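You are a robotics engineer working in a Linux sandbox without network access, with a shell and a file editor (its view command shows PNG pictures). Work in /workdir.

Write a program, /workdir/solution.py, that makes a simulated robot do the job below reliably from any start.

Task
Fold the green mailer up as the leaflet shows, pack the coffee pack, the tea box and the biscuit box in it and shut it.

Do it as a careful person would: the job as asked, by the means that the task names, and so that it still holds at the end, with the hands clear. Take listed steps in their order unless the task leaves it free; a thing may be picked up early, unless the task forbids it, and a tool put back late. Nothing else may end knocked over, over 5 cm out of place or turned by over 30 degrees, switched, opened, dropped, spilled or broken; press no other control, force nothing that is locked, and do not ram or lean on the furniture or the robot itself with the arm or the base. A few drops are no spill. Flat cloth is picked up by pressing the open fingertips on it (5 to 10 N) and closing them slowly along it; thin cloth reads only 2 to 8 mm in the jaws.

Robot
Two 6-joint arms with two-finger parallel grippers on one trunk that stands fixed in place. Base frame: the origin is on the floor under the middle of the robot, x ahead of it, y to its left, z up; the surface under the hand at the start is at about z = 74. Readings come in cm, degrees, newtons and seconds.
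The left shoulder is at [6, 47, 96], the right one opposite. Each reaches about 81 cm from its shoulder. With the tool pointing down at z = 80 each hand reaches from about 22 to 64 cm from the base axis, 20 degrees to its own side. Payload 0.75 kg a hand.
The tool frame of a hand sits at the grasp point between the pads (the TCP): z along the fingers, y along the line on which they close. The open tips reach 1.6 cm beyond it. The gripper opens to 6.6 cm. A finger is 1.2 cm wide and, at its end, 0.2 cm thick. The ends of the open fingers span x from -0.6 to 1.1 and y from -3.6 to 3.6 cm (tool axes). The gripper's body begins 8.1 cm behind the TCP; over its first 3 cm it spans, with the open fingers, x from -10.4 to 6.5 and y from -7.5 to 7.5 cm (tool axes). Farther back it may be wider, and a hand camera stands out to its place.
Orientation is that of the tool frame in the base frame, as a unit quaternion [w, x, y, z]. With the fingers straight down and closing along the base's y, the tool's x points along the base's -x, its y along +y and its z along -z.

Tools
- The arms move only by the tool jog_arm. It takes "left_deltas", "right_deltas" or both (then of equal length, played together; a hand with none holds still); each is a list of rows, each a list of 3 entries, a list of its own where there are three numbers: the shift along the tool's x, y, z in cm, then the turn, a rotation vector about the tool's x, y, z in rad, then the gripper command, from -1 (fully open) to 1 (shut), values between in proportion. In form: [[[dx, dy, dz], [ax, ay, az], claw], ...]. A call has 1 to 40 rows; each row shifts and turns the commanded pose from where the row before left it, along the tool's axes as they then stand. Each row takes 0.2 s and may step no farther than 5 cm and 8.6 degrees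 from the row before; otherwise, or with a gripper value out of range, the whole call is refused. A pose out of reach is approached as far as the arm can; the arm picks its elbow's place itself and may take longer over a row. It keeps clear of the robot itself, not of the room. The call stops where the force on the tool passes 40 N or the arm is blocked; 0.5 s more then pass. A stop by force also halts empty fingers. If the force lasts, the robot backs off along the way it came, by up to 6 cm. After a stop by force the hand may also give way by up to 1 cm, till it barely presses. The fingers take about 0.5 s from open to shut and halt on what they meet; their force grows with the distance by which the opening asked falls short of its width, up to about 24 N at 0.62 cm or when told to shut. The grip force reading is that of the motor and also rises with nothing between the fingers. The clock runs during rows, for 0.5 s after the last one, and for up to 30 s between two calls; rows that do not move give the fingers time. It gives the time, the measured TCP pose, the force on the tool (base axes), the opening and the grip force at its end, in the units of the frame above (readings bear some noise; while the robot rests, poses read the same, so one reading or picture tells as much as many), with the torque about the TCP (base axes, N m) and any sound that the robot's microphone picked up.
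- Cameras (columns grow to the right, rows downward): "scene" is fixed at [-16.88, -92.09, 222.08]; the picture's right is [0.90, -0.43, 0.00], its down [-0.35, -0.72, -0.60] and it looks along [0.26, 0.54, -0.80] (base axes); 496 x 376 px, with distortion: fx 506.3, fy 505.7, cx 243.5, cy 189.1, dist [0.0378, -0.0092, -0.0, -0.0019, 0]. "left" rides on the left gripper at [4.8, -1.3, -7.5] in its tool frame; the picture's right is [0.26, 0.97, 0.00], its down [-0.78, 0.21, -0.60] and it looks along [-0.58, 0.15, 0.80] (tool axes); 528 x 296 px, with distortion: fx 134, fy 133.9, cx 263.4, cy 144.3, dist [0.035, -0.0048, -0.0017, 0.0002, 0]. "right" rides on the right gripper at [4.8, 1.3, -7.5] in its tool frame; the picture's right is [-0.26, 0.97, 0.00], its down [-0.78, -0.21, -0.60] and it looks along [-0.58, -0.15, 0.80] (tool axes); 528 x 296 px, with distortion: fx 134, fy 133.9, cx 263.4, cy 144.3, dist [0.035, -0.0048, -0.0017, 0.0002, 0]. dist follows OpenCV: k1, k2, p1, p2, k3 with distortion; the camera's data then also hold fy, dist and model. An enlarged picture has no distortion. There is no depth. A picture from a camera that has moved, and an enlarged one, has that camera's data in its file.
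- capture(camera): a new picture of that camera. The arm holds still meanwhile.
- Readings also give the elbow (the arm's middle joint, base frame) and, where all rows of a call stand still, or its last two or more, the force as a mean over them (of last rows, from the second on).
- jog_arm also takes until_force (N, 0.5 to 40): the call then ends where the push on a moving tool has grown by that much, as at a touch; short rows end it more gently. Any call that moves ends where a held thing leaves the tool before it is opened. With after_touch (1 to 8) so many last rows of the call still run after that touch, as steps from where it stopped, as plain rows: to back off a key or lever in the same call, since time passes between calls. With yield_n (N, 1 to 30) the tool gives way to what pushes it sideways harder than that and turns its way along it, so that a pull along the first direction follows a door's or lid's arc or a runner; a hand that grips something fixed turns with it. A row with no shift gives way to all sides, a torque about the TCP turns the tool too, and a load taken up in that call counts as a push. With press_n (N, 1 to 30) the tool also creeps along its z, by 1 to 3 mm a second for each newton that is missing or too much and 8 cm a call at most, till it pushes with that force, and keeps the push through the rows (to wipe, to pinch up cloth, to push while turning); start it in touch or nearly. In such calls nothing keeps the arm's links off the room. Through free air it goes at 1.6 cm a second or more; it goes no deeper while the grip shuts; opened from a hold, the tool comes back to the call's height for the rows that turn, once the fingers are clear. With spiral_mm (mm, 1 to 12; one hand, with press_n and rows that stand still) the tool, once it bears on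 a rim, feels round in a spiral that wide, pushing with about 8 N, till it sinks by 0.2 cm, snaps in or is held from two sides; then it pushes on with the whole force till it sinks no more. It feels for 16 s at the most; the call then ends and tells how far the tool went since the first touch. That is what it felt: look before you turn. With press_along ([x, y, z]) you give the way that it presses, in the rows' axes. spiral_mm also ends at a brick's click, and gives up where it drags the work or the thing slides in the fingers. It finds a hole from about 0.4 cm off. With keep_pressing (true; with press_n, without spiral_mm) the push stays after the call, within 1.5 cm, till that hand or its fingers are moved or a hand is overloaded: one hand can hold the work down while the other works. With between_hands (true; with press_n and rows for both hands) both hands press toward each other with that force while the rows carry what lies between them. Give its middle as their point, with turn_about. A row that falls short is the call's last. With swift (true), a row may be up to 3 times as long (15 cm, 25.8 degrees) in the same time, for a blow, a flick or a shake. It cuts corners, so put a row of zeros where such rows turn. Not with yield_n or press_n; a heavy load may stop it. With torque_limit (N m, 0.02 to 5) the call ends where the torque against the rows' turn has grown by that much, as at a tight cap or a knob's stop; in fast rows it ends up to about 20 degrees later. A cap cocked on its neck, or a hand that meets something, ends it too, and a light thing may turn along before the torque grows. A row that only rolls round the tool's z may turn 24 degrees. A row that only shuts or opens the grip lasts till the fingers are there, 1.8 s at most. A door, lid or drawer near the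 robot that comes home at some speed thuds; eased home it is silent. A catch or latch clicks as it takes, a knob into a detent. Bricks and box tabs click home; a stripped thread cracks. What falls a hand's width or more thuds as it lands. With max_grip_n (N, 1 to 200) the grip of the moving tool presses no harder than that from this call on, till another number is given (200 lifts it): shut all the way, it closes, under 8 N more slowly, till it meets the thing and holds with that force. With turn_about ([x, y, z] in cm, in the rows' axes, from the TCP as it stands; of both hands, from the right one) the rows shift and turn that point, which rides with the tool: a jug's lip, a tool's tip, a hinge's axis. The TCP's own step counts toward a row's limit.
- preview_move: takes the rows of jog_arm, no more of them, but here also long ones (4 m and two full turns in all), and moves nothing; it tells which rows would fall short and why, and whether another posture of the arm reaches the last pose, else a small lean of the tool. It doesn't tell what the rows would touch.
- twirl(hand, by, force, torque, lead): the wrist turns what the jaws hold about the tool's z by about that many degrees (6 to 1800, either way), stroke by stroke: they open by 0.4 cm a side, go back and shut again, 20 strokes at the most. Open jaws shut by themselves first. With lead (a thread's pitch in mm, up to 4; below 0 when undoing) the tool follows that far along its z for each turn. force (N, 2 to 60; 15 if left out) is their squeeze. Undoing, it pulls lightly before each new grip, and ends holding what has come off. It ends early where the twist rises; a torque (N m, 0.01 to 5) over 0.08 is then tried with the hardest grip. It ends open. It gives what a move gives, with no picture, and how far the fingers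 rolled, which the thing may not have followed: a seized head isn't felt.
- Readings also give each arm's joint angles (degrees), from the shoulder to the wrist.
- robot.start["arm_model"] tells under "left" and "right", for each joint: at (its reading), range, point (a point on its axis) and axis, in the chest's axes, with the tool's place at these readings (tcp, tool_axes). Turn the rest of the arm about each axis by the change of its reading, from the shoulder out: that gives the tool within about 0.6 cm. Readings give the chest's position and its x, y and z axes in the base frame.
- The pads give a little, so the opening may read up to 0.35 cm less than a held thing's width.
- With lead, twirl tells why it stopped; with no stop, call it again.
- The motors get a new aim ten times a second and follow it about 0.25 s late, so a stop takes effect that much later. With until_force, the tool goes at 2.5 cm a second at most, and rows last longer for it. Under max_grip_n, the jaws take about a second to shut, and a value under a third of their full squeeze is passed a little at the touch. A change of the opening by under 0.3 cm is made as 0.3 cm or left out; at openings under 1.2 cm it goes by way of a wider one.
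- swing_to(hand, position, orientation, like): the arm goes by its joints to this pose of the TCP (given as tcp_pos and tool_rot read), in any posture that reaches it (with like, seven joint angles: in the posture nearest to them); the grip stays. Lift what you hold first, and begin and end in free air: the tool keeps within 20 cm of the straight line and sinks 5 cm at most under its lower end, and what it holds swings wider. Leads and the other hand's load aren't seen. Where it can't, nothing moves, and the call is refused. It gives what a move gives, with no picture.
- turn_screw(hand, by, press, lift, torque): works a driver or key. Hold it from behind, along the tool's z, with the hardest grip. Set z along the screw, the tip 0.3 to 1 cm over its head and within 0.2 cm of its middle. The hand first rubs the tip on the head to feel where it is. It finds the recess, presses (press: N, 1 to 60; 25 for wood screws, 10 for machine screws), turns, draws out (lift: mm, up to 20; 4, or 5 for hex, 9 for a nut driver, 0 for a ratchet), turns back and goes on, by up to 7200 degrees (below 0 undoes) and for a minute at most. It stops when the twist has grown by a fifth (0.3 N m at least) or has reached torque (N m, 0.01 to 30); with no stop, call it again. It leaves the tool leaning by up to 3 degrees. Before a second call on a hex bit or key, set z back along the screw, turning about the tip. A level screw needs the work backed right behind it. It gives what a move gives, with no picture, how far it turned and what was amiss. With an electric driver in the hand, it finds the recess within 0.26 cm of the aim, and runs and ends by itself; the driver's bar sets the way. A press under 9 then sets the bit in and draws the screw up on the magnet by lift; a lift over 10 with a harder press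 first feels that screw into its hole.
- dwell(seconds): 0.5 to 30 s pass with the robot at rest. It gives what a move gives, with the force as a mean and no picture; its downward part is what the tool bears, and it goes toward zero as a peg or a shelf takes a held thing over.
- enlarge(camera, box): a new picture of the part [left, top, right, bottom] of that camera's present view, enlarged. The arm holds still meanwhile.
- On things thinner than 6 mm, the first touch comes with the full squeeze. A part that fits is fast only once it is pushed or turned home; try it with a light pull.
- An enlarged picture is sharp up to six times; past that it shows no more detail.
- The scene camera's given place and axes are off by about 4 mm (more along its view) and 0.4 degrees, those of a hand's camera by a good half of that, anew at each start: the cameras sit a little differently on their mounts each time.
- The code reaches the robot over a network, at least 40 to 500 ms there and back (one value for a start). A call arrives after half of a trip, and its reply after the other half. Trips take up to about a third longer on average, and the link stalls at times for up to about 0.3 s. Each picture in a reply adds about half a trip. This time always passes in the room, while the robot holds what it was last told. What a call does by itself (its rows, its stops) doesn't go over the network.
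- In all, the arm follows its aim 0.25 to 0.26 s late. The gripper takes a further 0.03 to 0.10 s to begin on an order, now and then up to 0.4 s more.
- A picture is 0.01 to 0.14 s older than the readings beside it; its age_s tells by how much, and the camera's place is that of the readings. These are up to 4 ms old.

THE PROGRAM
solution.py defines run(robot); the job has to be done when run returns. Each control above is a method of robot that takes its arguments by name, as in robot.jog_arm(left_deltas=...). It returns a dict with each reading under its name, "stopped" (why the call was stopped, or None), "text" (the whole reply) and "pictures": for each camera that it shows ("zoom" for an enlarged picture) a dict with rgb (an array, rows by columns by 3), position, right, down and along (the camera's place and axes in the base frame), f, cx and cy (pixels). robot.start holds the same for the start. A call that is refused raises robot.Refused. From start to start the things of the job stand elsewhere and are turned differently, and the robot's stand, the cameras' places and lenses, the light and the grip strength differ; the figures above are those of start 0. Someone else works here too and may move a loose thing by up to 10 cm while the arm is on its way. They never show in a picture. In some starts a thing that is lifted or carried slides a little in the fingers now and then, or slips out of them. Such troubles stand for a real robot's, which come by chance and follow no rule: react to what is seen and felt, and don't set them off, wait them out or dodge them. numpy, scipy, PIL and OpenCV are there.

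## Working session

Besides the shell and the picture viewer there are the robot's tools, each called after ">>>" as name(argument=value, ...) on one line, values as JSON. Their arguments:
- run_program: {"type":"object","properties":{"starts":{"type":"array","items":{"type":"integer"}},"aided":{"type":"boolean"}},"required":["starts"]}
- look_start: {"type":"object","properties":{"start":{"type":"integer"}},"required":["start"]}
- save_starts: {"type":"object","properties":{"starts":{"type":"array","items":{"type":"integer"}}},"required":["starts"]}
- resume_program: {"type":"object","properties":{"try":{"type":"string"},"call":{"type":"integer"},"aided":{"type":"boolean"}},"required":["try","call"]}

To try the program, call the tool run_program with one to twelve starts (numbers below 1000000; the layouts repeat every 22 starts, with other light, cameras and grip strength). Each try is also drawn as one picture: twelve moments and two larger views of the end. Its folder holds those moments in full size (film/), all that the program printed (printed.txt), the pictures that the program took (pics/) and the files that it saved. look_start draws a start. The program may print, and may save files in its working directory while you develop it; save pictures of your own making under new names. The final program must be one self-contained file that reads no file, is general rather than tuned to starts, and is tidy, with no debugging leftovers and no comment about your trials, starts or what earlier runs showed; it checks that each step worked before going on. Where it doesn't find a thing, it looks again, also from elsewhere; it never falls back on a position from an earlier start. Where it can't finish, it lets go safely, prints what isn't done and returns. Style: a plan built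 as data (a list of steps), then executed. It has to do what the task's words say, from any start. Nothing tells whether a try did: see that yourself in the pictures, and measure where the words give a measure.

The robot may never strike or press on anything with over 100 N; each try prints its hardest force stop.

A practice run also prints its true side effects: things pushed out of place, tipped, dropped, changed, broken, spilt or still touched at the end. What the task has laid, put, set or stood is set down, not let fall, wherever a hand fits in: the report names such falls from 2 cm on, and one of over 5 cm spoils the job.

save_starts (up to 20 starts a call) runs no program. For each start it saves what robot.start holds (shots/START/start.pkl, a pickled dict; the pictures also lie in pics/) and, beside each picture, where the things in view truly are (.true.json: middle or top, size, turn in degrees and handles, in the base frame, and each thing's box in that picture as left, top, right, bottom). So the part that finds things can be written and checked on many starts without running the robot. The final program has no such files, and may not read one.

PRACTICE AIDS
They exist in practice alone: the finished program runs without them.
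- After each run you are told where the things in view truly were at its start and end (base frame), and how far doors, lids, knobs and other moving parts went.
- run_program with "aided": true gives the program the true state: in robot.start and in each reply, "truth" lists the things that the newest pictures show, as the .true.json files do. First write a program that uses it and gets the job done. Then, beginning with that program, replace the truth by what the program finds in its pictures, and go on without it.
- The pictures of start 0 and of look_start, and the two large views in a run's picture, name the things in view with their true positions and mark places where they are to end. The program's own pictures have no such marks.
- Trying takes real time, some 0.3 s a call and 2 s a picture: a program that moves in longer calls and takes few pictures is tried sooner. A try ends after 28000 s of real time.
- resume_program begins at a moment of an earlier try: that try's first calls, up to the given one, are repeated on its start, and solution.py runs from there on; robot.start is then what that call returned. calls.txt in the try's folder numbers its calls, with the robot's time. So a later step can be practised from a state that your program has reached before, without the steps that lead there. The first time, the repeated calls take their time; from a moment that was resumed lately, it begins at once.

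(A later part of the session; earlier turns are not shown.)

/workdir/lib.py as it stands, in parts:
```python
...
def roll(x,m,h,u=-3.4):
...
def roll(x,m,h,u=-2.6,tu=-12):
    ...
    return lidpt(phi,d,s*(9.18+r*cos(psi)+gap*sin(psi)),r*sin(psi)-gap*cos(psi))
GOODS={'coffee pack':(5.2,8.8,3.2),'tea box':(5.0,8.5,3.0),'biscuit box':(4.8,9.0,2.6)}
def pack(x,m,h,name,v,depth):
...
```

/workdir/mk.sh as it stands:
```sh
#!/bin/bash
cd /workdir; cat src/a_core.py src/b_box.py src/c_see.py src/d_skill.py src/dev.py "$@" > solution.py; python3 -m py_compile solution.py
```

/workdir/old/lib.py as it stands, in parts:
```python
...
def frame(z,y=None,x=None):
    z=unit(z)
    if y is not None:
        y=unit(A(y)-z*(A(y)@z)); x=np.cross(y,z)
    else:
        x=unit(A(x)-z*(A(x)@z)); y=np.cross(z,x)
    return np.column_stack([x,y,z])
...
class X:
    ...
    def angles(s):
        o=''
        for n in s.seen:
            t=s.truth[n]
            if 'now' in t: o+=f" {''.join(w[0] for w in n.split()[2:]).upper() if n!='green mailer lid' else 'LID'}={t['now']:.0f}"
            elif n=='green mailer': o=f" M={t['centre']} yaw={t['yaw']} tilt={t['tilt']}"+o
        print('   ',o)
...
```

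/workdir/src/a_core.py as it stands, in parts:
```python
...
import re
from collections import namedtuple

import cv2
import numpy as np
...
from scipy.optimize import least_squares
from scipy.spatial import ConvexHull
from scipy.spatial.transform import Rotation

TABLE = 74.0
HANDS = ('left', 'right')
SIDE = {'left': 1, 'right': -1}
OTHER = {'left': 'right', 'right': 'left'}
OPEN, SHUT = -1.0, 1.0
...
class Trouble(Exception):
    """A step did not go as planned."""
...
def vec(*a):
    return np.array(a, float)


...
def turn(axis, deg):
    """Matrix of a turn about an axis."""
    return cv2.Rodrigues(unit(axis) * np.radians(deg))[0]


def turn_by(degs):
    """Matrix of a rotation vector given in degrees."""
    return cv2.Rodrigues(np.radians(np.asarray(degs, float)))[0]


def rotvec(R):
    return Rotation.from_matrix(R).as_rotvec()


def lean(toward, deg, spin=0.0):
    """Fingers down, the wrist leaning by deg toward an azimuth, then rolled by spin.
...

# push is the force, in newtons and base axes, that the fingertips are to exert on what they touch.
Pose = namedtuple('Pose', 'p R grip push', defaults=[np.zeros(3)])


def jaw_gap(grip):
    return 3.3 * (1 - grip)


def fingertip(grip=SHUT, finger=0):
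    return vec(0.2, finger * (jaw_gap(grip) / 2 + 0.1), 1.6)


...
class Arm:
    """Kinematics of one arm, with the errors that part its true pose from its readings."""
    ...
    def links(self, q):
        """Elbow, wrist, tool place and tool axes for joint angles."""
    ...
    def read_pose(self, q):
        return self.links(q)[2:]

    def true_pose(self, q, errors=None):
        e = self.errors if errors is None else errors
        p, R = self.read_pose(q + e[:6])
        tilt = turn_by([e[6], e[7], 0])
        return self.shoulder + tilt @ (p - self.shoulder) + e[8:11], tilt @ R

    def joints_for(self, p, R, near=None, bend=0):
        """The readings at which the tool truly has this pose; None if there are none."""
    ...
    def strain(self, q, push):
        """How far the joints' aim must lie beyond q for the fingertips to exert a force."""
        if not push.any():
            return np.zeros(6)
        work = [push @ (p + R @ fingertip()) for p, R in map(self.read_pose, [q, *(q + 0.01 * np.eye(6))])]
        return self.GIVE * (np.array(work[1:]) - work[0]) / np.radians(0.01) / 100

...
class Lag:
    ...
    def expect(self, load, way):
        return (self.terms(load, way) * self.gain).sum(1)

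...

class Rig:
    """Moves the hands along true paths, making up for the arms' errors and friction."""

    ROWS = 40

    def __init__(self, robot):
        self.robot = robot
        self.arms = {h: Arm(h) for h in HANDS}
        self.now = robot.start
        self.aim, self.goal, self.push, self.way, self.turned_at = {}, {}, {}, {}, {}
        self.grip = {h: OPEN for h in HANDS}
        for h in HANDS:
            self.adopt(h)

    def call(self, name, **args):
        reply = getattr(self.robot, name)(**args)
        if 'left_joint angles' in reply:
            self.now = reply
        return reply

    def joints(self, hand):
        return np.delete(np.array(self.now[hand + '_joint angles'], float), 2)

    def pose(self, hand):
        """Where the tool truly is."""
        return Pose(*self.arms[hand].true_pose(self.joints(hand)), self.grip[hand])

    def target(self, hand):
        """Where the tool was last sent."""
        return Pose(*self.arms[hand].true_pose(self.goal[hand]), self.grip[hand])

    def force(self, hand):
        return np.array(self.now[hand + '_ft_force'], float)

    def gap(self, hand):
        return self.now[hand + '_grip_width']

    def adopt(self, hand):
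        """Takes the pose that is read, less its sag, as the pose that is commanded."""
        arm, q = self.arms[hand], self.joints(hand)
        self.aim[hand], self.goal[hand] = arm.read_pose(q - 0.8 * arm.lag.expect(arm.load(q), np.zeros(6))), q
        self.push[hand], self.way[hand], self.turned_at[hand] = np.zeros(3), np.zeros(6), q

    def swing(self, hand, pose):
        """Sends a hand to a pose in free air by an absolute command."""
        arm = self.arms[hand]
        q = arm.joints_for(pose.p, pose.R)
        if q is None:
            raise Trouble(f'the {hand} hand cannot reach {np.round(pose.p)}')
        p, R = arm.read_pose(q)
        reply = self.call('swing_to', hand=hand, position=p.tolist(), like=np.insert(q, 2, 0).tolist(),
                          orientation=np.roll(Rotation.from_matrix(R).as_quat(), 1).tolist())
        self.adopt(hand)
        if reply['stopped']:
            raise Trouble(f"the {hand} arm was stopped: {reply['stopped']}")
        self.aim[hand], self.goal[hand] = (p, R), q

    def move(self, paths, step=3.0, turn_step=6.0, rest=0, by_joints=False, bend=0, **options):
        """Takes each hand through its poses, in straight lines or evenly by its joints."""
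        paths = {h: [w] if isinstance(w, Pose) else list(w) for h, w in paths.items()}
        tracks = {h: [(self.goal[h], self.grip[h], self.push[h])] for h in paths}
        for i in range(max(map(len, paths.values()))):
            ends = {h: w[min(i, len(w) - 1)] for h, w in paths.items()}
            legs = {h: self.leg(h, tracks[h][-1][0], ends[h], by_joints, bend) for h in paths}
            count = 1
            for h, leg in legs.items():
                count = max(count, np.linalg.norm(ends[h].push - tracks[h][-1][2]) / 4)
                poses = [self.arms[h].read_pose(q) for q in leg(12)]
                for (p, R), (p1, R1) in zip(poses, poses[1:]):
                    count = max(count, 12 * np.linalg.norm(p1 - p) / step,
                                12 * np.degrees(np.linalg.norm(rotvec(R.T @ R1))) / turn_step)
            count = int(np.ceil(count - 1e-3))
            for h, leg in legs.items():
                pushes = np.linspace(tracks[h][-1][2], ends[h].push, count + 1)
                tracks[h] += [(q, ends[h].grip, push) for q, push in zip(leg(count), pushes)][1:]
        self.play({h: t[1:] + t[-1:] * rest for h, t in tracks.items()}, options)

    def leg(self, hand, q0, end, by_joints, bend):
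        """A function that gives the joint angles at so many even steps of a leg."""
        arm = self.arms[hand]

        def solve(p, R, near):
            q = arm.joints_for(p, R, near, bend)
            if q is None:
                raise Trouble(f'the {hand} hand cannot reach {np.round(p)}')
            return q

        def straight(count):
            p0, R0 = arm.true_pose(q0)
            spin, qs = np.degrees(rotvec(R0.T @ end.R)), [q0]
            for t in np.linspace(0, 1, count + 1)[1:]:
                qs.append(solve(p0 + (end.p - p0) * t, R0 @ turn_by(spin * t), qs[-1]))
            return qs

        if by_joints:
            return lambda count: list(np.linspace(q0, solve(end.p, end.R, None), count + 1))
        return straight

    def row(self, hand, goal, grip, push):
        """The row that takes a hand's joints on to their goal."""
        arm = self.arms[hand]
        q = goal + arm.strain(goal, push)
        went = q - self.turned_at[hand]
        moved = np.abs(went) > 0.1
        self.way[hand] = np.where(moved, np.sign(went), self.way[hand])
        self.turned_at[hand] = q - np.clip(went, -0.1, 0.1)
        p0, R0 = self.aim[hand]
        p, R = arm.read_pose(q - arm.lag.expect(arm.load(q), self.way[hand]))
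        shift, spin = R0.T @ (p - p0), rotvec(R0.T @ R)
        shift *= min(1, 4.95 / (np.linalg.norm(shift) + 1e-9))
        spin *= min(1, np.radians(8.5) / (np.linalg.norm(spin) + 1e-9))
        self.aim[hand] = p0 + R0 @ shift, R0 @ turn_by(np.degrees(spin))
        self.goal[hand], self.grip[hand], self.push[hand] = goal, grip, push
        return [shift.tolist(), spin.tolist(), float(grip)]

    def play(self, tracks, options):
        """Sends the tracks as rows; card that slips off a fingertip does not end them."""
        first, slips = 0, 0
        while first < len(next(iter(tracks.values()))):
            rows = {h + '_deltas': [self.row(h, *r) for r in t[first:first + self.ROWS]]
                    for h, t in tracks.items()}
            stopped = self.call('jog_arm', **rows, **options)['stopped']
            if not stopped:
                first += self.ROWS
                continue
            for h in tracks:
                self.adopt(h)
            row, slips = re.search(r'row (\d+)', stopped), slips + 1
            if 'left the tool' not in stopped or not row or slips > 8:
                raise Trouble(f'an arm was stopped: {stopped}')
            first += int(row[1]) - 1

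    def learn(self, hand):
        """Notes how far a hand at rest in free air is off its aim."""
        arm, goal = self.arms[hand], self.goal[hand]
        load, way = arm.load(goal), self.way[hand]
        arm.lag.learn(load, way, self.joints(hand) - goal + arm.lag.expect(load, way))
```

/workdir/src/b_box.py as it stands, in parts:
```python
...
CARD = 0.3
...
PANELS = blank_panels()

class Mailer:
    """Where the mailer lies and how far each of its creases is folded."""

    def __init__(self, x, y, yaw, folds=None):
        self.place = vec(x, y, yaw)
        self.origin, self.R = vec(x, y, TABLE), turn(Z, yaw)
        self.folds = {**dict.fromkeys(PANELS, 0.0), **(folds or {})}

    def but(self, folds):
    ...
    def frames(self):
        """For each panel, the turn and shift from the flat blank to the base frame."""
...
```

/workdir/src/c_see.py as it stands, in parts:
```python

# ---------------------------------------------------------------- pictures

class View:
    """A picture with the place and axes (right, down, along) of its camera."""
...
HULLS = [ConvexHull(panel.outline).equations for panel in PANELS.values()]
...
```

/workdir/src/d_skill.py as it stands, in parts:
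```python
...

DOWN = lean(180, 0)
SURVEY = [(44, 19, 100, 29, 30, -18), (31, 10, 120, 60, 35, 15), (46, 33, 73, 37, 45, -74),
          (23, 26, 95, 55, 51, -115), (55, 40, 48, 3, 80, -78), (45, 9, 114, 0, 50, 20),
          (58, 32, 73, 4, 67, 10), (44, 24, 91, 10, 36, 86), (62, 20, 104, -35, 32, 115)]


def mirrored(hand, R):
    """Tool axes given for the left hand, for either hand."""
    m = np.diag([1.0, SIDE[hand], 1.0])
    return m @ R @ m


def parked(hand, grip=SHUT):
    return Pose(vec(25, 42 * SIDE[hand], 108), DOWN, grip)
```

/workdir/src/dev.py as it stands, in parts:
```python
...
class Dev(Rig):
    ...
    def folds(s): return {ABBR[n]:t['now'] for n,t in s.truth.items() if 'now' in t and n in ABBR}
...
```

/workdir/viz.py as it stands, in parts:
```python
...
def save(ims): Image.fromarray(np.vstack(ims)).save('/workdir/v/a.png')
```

View /workdir/v/a.png

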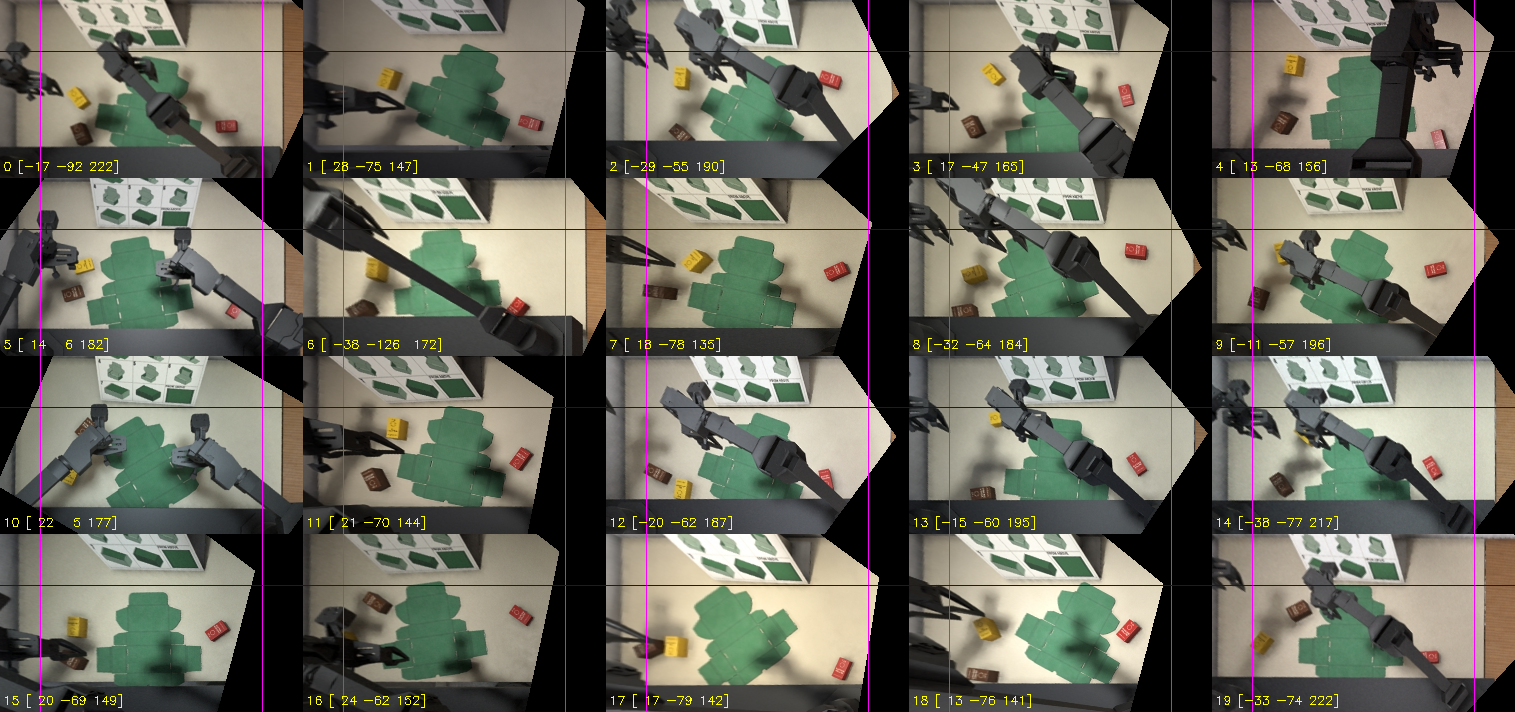

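```bash
cd /workdir; mkdir -p old/v1; cp src/*.py lib.py plan.py viz.py env.py mk.sh old/v1/
python3 - <<'EOF'
s=open('/workdir/src/a_core.py').read()
s=s.replace("from scipy.spatial import ConvexHull\n","from scipy.spatial import ConvexHull\nfrom scipy.spatial.distance import cdist\n")
s=s.replace("from collections import namedtuple\n","from collections import namedtuple\nfrom itertools import product\n")
s=s.replace('''

# push is the force''','''

DOWN = lean(180, 0)


def tilt(toward_u, toward_v, roll=0.0):
    """Fingers down, rolled about the upright, then with the wrist leaning toward u and v.

    With no roll the jaws close along v and the hand's camera is on the side of -u."""
    return turn_by([-toward_v, toward_u, 0]) @ turn(Z, roll) @ DOWN


def mirrored(hand, R):
    """Tool axes given for the left hand, for either hand."""
    m = np.diag([1.0, SIDE[hand], 1.0])
    return m @ R @ m


# push is the force''')
s=s.replace('''def jaw_gap(grip):''','''def backed(pose, by):
    """The pose drawn back along the fingers."""
    return pose._replace(p=pose.p - by * pose.R[:, 2], push=np.zeros(3))


def shifted(pose, by):
    return pose._replace(p=pose.p + by, push=np.zeros(3))


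def jaw_gap(grip):''')
i=s.index('class Rig:')
s=s[:i]+'''class Rig:
    """Moves the hands along true paths, making up for the arms' errors and friction."""

    ROWS = 40

    def __init__(self, robot):
        self.robot = robot
        self.arms = {h: Arm(h) for h in HANDS}
        self.now = robot.start
        self.aim, self.goal, self.push, self.way, self.turned_at = {}, {}, {}, {}, {}
        self.grip = {h: OPEN for h in HANDS}
        self.astray = set()
        self.clicks = 0
        for h in HANDS:
            self.adopt(h)

    def call(self, name, **args):
        try:
            reply = getattr(self.robot, name)(**args)
        except self.robot.Refused as refusal:
            raise Trouble(f'{name} was refused: {refusal}') from None
        if 'left_joint angles' in reply:
            self.now = reply
        self.clicks += sum(line.count('click') for line in reply['text'].splitlines() if line.startswith('heard'))
        return reply

    def wait(self, seconds):
        self.call('dwell', seconds=seconds)

    def joints(self, hand):
        return np.delete(np.array(self.now[hand + '_joint angles'], float), 2)

    def pose(self, hand):
        """Where the tool truly is."""
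        return Pose(*self.arms[hand].true_pose(self.joints(hand)), self.grip[hand])

    def tip(self, hand, finger=0):
        pose = self.pose(hand)
        return pose.p + pose.R @ fingertip(pose.grip, finger)

    def target(self, hand):
        """Where the tool was last sent."""
        return Pose(*self.arms[hand].true_pose(self.goal[hand]), self.grip[hand])

    def gap(self, hand):
        return self.now[hand + '_grip_width']

    def adopt(self, hand):
        """Takes the pose that is read, less its sag, as the pose that is commanded."""
        arm, q = self.arms[hand], self.joints(hand)
        self.aim[hand], self.goal[hand] = arm.read_pose(q - 0.8 * arm.lag.expect(arm.load(q), np.zeros(6))), q
        self.push[hand], self.way[hand], self.turned_at[hand] = np.zeros(3), np.zeros(6), q
        self.astray.add(hand)

    def swing(self, hand, q):
        """Sends an arm through free air by an absolute command, so that its aim is known exactly."""
        p, R = self.arms[hand].read_pose(q)
        reply = self.call('swing_to', hand=hand, position=p.tolist(), like=np.insert(q, 2, 0).tolist(),
                          orientation=np.roll(Rotation.from_matrix(R).as_quat(), 1).tolist())
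        self.adopt(hand)
        if reply['stopped']:
            raise Trouble(f"the {hand} arm was stopped: {reply['stopped']}")
        self.aim[hand], self.goal[hand] = (p, R), q
        self.astray.discard(hand)

    def solve(self, hand, pose, near=None, bend=0):
        q = self.arms[hand].joints_for(pose.p, pose.R, near, bend)
        if q is None:
            raise Trouble(f'the {hand} hand cannot reach {np.round(pose.p)}')
        return q

    def line(self, hand, q0, end, count):
        """Joint angles at so many even steps of the straight way to a pose."""
        p0, R0 = self.arms[hand].true_pose(q0)
        spin, qs = np.degrees(rotvec(R0.T @ end.R)), [q0]
        for t in np.linspace(0, 1, count + 1)[1:]:
            qs.append(self.solve(hand, Pose(p0 + (end.p - p0) * t, R0 @ turn_by(spin * t), end.grip), qs[-1]))
        return qs

    def rows_for(self, hand, qs, step, turn_step):
        """How many rows a way needs that is given by evenly spaced joint angles."""
        poses = [self.arms[hand].read_pose(q) for q in qs]
        return (len(qs) - 1) * max(max(np.linalg.norm(p1 - p) / step,
                                       np.degrees(np.linalg.norm(rotvec(R.T @ R1))) / turn_step,
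                                       np.abs(q1 - q).max() / 12)
                                   for (p, R), (p1, R1), q, q1 in zip(poses, poses[1:], qs, qs[1:]))

    def move(self, paths, step=3.0, turn_step=6.0, rest=0, **options):
        """Takes each hand through its poses in straight lines, the hands keeping pace."""
        paths = {h: [w] if isinstance(w, Pose) else list(w) for h, w in paths.items()}
        tracks = {h: [(self.goal[h], self.grip[h], self.push[h])] for h in paths}
        for i in range(max(map(len, paths.values()))):
            ends = {h: w[min(i, len(w) - 1)] for h, w in paths.items()}
            count = max(max(self.rows_for(h, self.line(h, tracks[h][-1][0], end, 6), step, turn_step),
                            np.linalg.norm(end.push - tracks[h][-1][2]) / 4, 1) for h, end in ends.items())
            count = int(np.ceil(count - 1e-3))
            for h, end in ends.items():
                q0, _, push0 = tracks[h][-1]
                pushes = np.linspace(push0, end.push, count + 1)
                tracks[h] += [(q, end.grip, push) for q, push in zip(self.line(h, q0, end, count), pushes)][1:]
        self.play({h: t[1:] + t[-1:] * rest for h, t in tracks.items()}, **options)

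    def steer(self, routes, grips):
        """Takes each arm evenly through its sets of joint angles."""
        tracks = {h: [self.goal[h]] for h in routes}
        for i in range(max(map(len, routes.values()))):
            ends = {h: r[min(i, len(r) - 1)] for h, r in routes.items()}
            count = max(self.rows_for(h, np.linspace(tracks[h][-1], q, 13), 3.5, 7.0) for h, q in ends.items())
            for h, q in ends.items():
                tracks[h] += list(np.linspace(tracks[h][-1], q, int(count) + 2)[1:])
        self.play({h: [(q, grips[h], np.zeros(3)) for q in t[1:] + t[-1:]] for h, t in tracks.items()})

    def row(self, hand, goal, grip, push):
        """The row that takes a hand's joints on to their goal."""
        arm = self.arms[hand]
        q = goal + arm.strain(goal, push)
        went = q - self.turned_at[hand]
        moved = np.abs(went) > 0.1
        self.way[hand] = np.where(moved, np.sign(went), self.way[hand])
        self.turned_at[hand] = q - np.clip(went, -0.1, 0.1)
        p0, R0 = self.aim[hand]
        p, R = arm.read_pose(q - arm.lag.expect(arm.load(q), self.way[hand]))
        shift, spin = R0.T @ (p - p0), rotvec(R0.T @ R)
        shift *= min(1, 4.95 / (np.linalg.norm(shift) + 1e-9))
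        spin *= min(1, np.radians(8.5) / (np.linalg.norm(spin) + 1e-9))
        self.aim[hand] = p0 + R0 @ shift, R0 @ turn_by(np.degrees(spin))
        self.goal[hand], self.grip[hand], self.push[hand] = goal, grip, push
        return [shift.tolist(), spin.tolist(), float(grip)]

    def play(self, tracks, carrying=False, **options):
        """Sends the tracks as rows.

        Card that slips off a fingertip does not end them, and a push that comes out too hard is eased."""
        length, first, stops, ease = len(next(iter(tracks.values()))), 0, 0, 1.0
        while first < length:
            rows = {h + '_deltas': [self.row(h, q, grip, ease * push) for q, grip, push in t[first:first + self.ROWS]]
                    for h, t in tracks.items()}
            stopped = self.call('jog_arm', **rows, **options)['stopped']
            if not stopped:
                first += self.ROWS
                continue
            row, stops = re.search(r'row (\\d+)', stopped), stops + 1
            first = min(first + (int(row[1]) - 1 if row else 0), length - 1)
            for h in HANDS:
                self.grip[h] = tracks.setdefault(h, [(self.goal[h], self.grip[h], self.push[h])] * length)[first][1]
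                self.adopt(h)
            hardest = max(np.linalg.norm(t[first][2]) for h, t in tracks.items() if h + ' hand' in stopped or not row)
            if 'force on the tool' in stopped and ease * hardest > 15:
                ease *= 0.7
            elif 'left the tool' not in stopped or carrying or stops > 8:
                raise Trouble(f'an arm was stopped: {stopped}')

    def learn(self, hand):
        """Notes how far a hand at rest in free air is off its aim."""
        arm, goal = self.arms[hand], self.goal[hand]
        load, way = arm.load(goal), self.way[hand]
        arm.lag.learn(load, way, self.joints(hand) - goal + arm.lag.expect(load, way))
'''
s=s.replace("hardest = max(np.linalg.norm(t[first][2]) for h, t in tracks.items() if h + ' hand' in stopped or not row)",
"hardest = max(np.linalg.norm(t[first][2]) for h, t in tracks.items() if OTHER[h] + ' hand)' not in stopped)")
open('/workdir/src/a_core.py','w').write(s)

s=open('/workdir/src/b_box.py').read()
i=s.index('class Mailer:')
s=s[:i]+'''HULLS = {name: ConvexHull(panel.outline).equations for name, panel in PANELS.items()}


class Thing:
    """Something that lies at a place: x, y and the turn of its u axis."""

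    def __init__(self, place, height=TABLE):
        self.place = np.array(place, float)
        self.origin, self.R = vec(place[0], place[1], height), turn(Z, place[2])

    def point(self, *uvw):
        return self.origin + self.R @ vec(*uvw)

    def local(self, p):
        return (p - self.origin) @ self.R

    def pose(self, uvw, R, grip=SHUT, finger=0, push=(0, 0, 0)):
        """The tool pose that puts a fingertip at a point; point, axes and push in the thing's frame.

        finger is 1 or -1 for the finger on that side of the tool's y, 0 for the middle."""
        R = self.R @ R
        return Pose(self.point(*uvw) - R @ fingertip(grip, finger), R, grip, self.R @ vec(*push))

    def on_the_way(self, place, count):
        """The thing at so many even steps of its way to a place."""
        return [self.at(p) for p in np.linspace(self.place, place, count + 1)[1:]]


class Mailer(Thing):
    """Where the mailer lies and how far each of its creases is folded."""

    def __init__(self, place, folds=None):
        super().__init__(place)
        self.folds = {**dict.fromkeys(PANELS, 0.0), **(folds or {})}
        self.frames = {'floor': (self.R, self.origin)}
        for name, panel in list(PANELS.items())[1:]:
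            R, pivot = turn(panel.axis, self.folds[name]), vec(*panel.pivot, CARD / 2)
            R0, t0 = self.frames[panel.parent]
            self.frames[name] = R0 @ R, t0 + R0 @ (pivot - R @ pivot)

    def at(self, place):
        return Mailer(place, self.folds)

    def but(self, folds):
        return Mailer(self.place, {**self.folds, **folds})

    def spot(self, panel, u, v, inward=0.0):
        """Where a point of the flat blank has got to, in the box frame."""
        R, t = self.frames[panel]
        return self.local(t + R @ vec(u, v, CARD / 2 + inward))

    def axes(self, panel):
        """How a panel has turned, in the box frame."""
        return self.R.T @ self.frames[panel][0]

    def faces(self):
        return [t + PANELS[name].outline @ R[:, :2].T + R[:, 2] * CARD / 2 for name, (R, t) in self.frames.items()]

    def distance(self, points):
        """How far each point is from the nearest panel."""
        nearest = np.inf
        for name, (R, t) in self.frames.items():
            p, hull = (points - t) @ R, HULLS[name]
            beside = np.maximum((p[:, :2] @ hull[:, :2].T + hull[:, 2]).max(1), 0)
            nearest = np.minimum(nearest, np.hypot(beside, p[:, 2] - CARD / 2))
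        return nearest


SIZES = {'tea box': (8.5, 5.0, 3.0), 'biscuit box': (9.0, 4.8, 2.6), 'coffee pack': (8.8, 5.2, 3.2)}


class Good(Thing):
    """One of the goods, with its length along u; base is the height of its bottom over the table."""

    def __init__(self, name, place, base=0.0, size=None):
        super().__init__(place, TABLE + base)
        self.name, self.base, self.size = name, base, vec(*(SIZES[name] if size is None else size))

    def at(self, place, base=None):
        return Good(self.name, place, self.base if base is None else base, self.size)

    def corners(self):
        return self.origin + (np.array(list(product((-0.5, 0.5), (-0.5, 0.5), (0, 1)))) * self.size) @ self.R.T

    def faces(self):
        return [self.corners()]

    def distance(self, points):
        beyond = np.abs(self.local(points) - Z * self.size / 2) - self.size / 2
        return np.linalg.norm(np.maximum(beyond, 0), axis=1)


# ---------------------------------------------------------------- room to move

def hand_points(grip):
    """Points on the hull of a hand, in its tool frame."""
    half = jaw_gap(grip) / 2
    finger = [(0.2, 0.1, 1.6), *product((-1.3, 1.2), (0, 1.3), [-1]), *product((-2.3, 1.6), (0, 2.6), [-3.5]),
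              *product((-2.9, 2.6), (0, 2.6), [-6])]
    return np.array([(x, s * (half + y), z) for x, y, z in finger for s in (1, -1)]
                    + list(product((-1.8, 1.8), np.linspace(-7.5, 7.5, 7), (-8.1, -10.3)))
                    + list(product((4, 6.5), (-2.5, 0, 2.5), (-7.3, -9.7)))
                    + list(product((-11.4, -8.5, -5.5), (-2.2, 2.2), (-8.4, -12)))
                    + list(product((-2.6, 2.6), (-2.6, 2.6), (-13, -16, -19, -22))))


def arm_points(arm, q, grip):
    """Points on the hull of a hand and its forearm, in the base frame."""
    p, R = arm.true_pose(q)
    elbow, wrist = arm.links(q + arm.errors[:6])[:2]
    forearm = np.linspace(wrist, elbow, 8)[:, None] + 3.2 * np.vstack([np.eye(3), -np.eye(3)])
    return np.vstack([p + hand_points(grip) @ R.T, forearm.reshape(-1, 3)])


def room_distance(points):
    """How far each point is from the table, the robot's base plate, the leaflet and the side wall."""
    x, y, z = points.T
    plate = np.hypot(np.maximum(x - 17.2, 0), np.maximum(z - 84.2, 0))
    leaflet = 0.83 * (62 + 0.68 * (z - TABLE) - x)
    return np.minimum.reduce([z - TABLE, plate, leaflet, 60 - y])
'''
open('/workdir/src/b_box.py','w').write(s)
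EOF
cat > t2.py <<'EOF'
import sys,pickle,json,glob
exec(''.join(open('/workdir/old/v1/'+f).read() for f in ('a_core.py','b_box.py','c_see.py')))
np.set_printoptions(precision=2,suppress=True,linewidth=200)
from PIL import Image
rows={n:[] for n in ('coffee pack','tea box','biscuit box')}; ims=[]
for s in range(20):
    st=pickle.load(open(f'/workdir/shots/{s}/start.pkl','rb')); T={}
    for f in glob.glob(f'/workdir/shots/{s}/pics/*.true.json'):
        t=json.load(open(f)); t=t if isinstance(t,list) else t.get('things',t); c=f.split('_')[-1].split('.')[0]
        if c=='scene': continue
        v=View(st['pictures'][c])
        for a in t:
            if a['name'] in rows:
                b=[a[k] for k in a if 'box' in k][0]; cx,cy=(b[0]+b[2])/2,(b[1]+b[3])/2
                im=cv2.getRectSubPix(v.rgb.astype(np.uint8),(60,60),(cx,cy)); im=cv2.resize(im,(90,90)); cv2.putText(im,f'{s}{c[0]}',(1,9),0,.35,(0,255,255)); rows[a['name']].append(im)
ims=sum(rows.values(),[]); ims+=[ims[0]*0]*(-len(ims)%16)
Image.fromarray(np.vstack([np.hstack(ims[i:i+16]) for i in range(0,len(ims),16)])).save('/workdir/v/a.png')
EOF
python3 t2.py
```

```text
Traceback (most recent call last):
  File "/workdir/t2.py", line 14, in <module>
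    b=[a[k] for k in a if 'box' in k][0]; cx,cy=(b[0]+b[2])/2,(b[1]+b[3])/2
      ~~~~~~~~~~~~~~~~~~~~~~~~~~~~~~~^^^
IndexError: list index out of range
```

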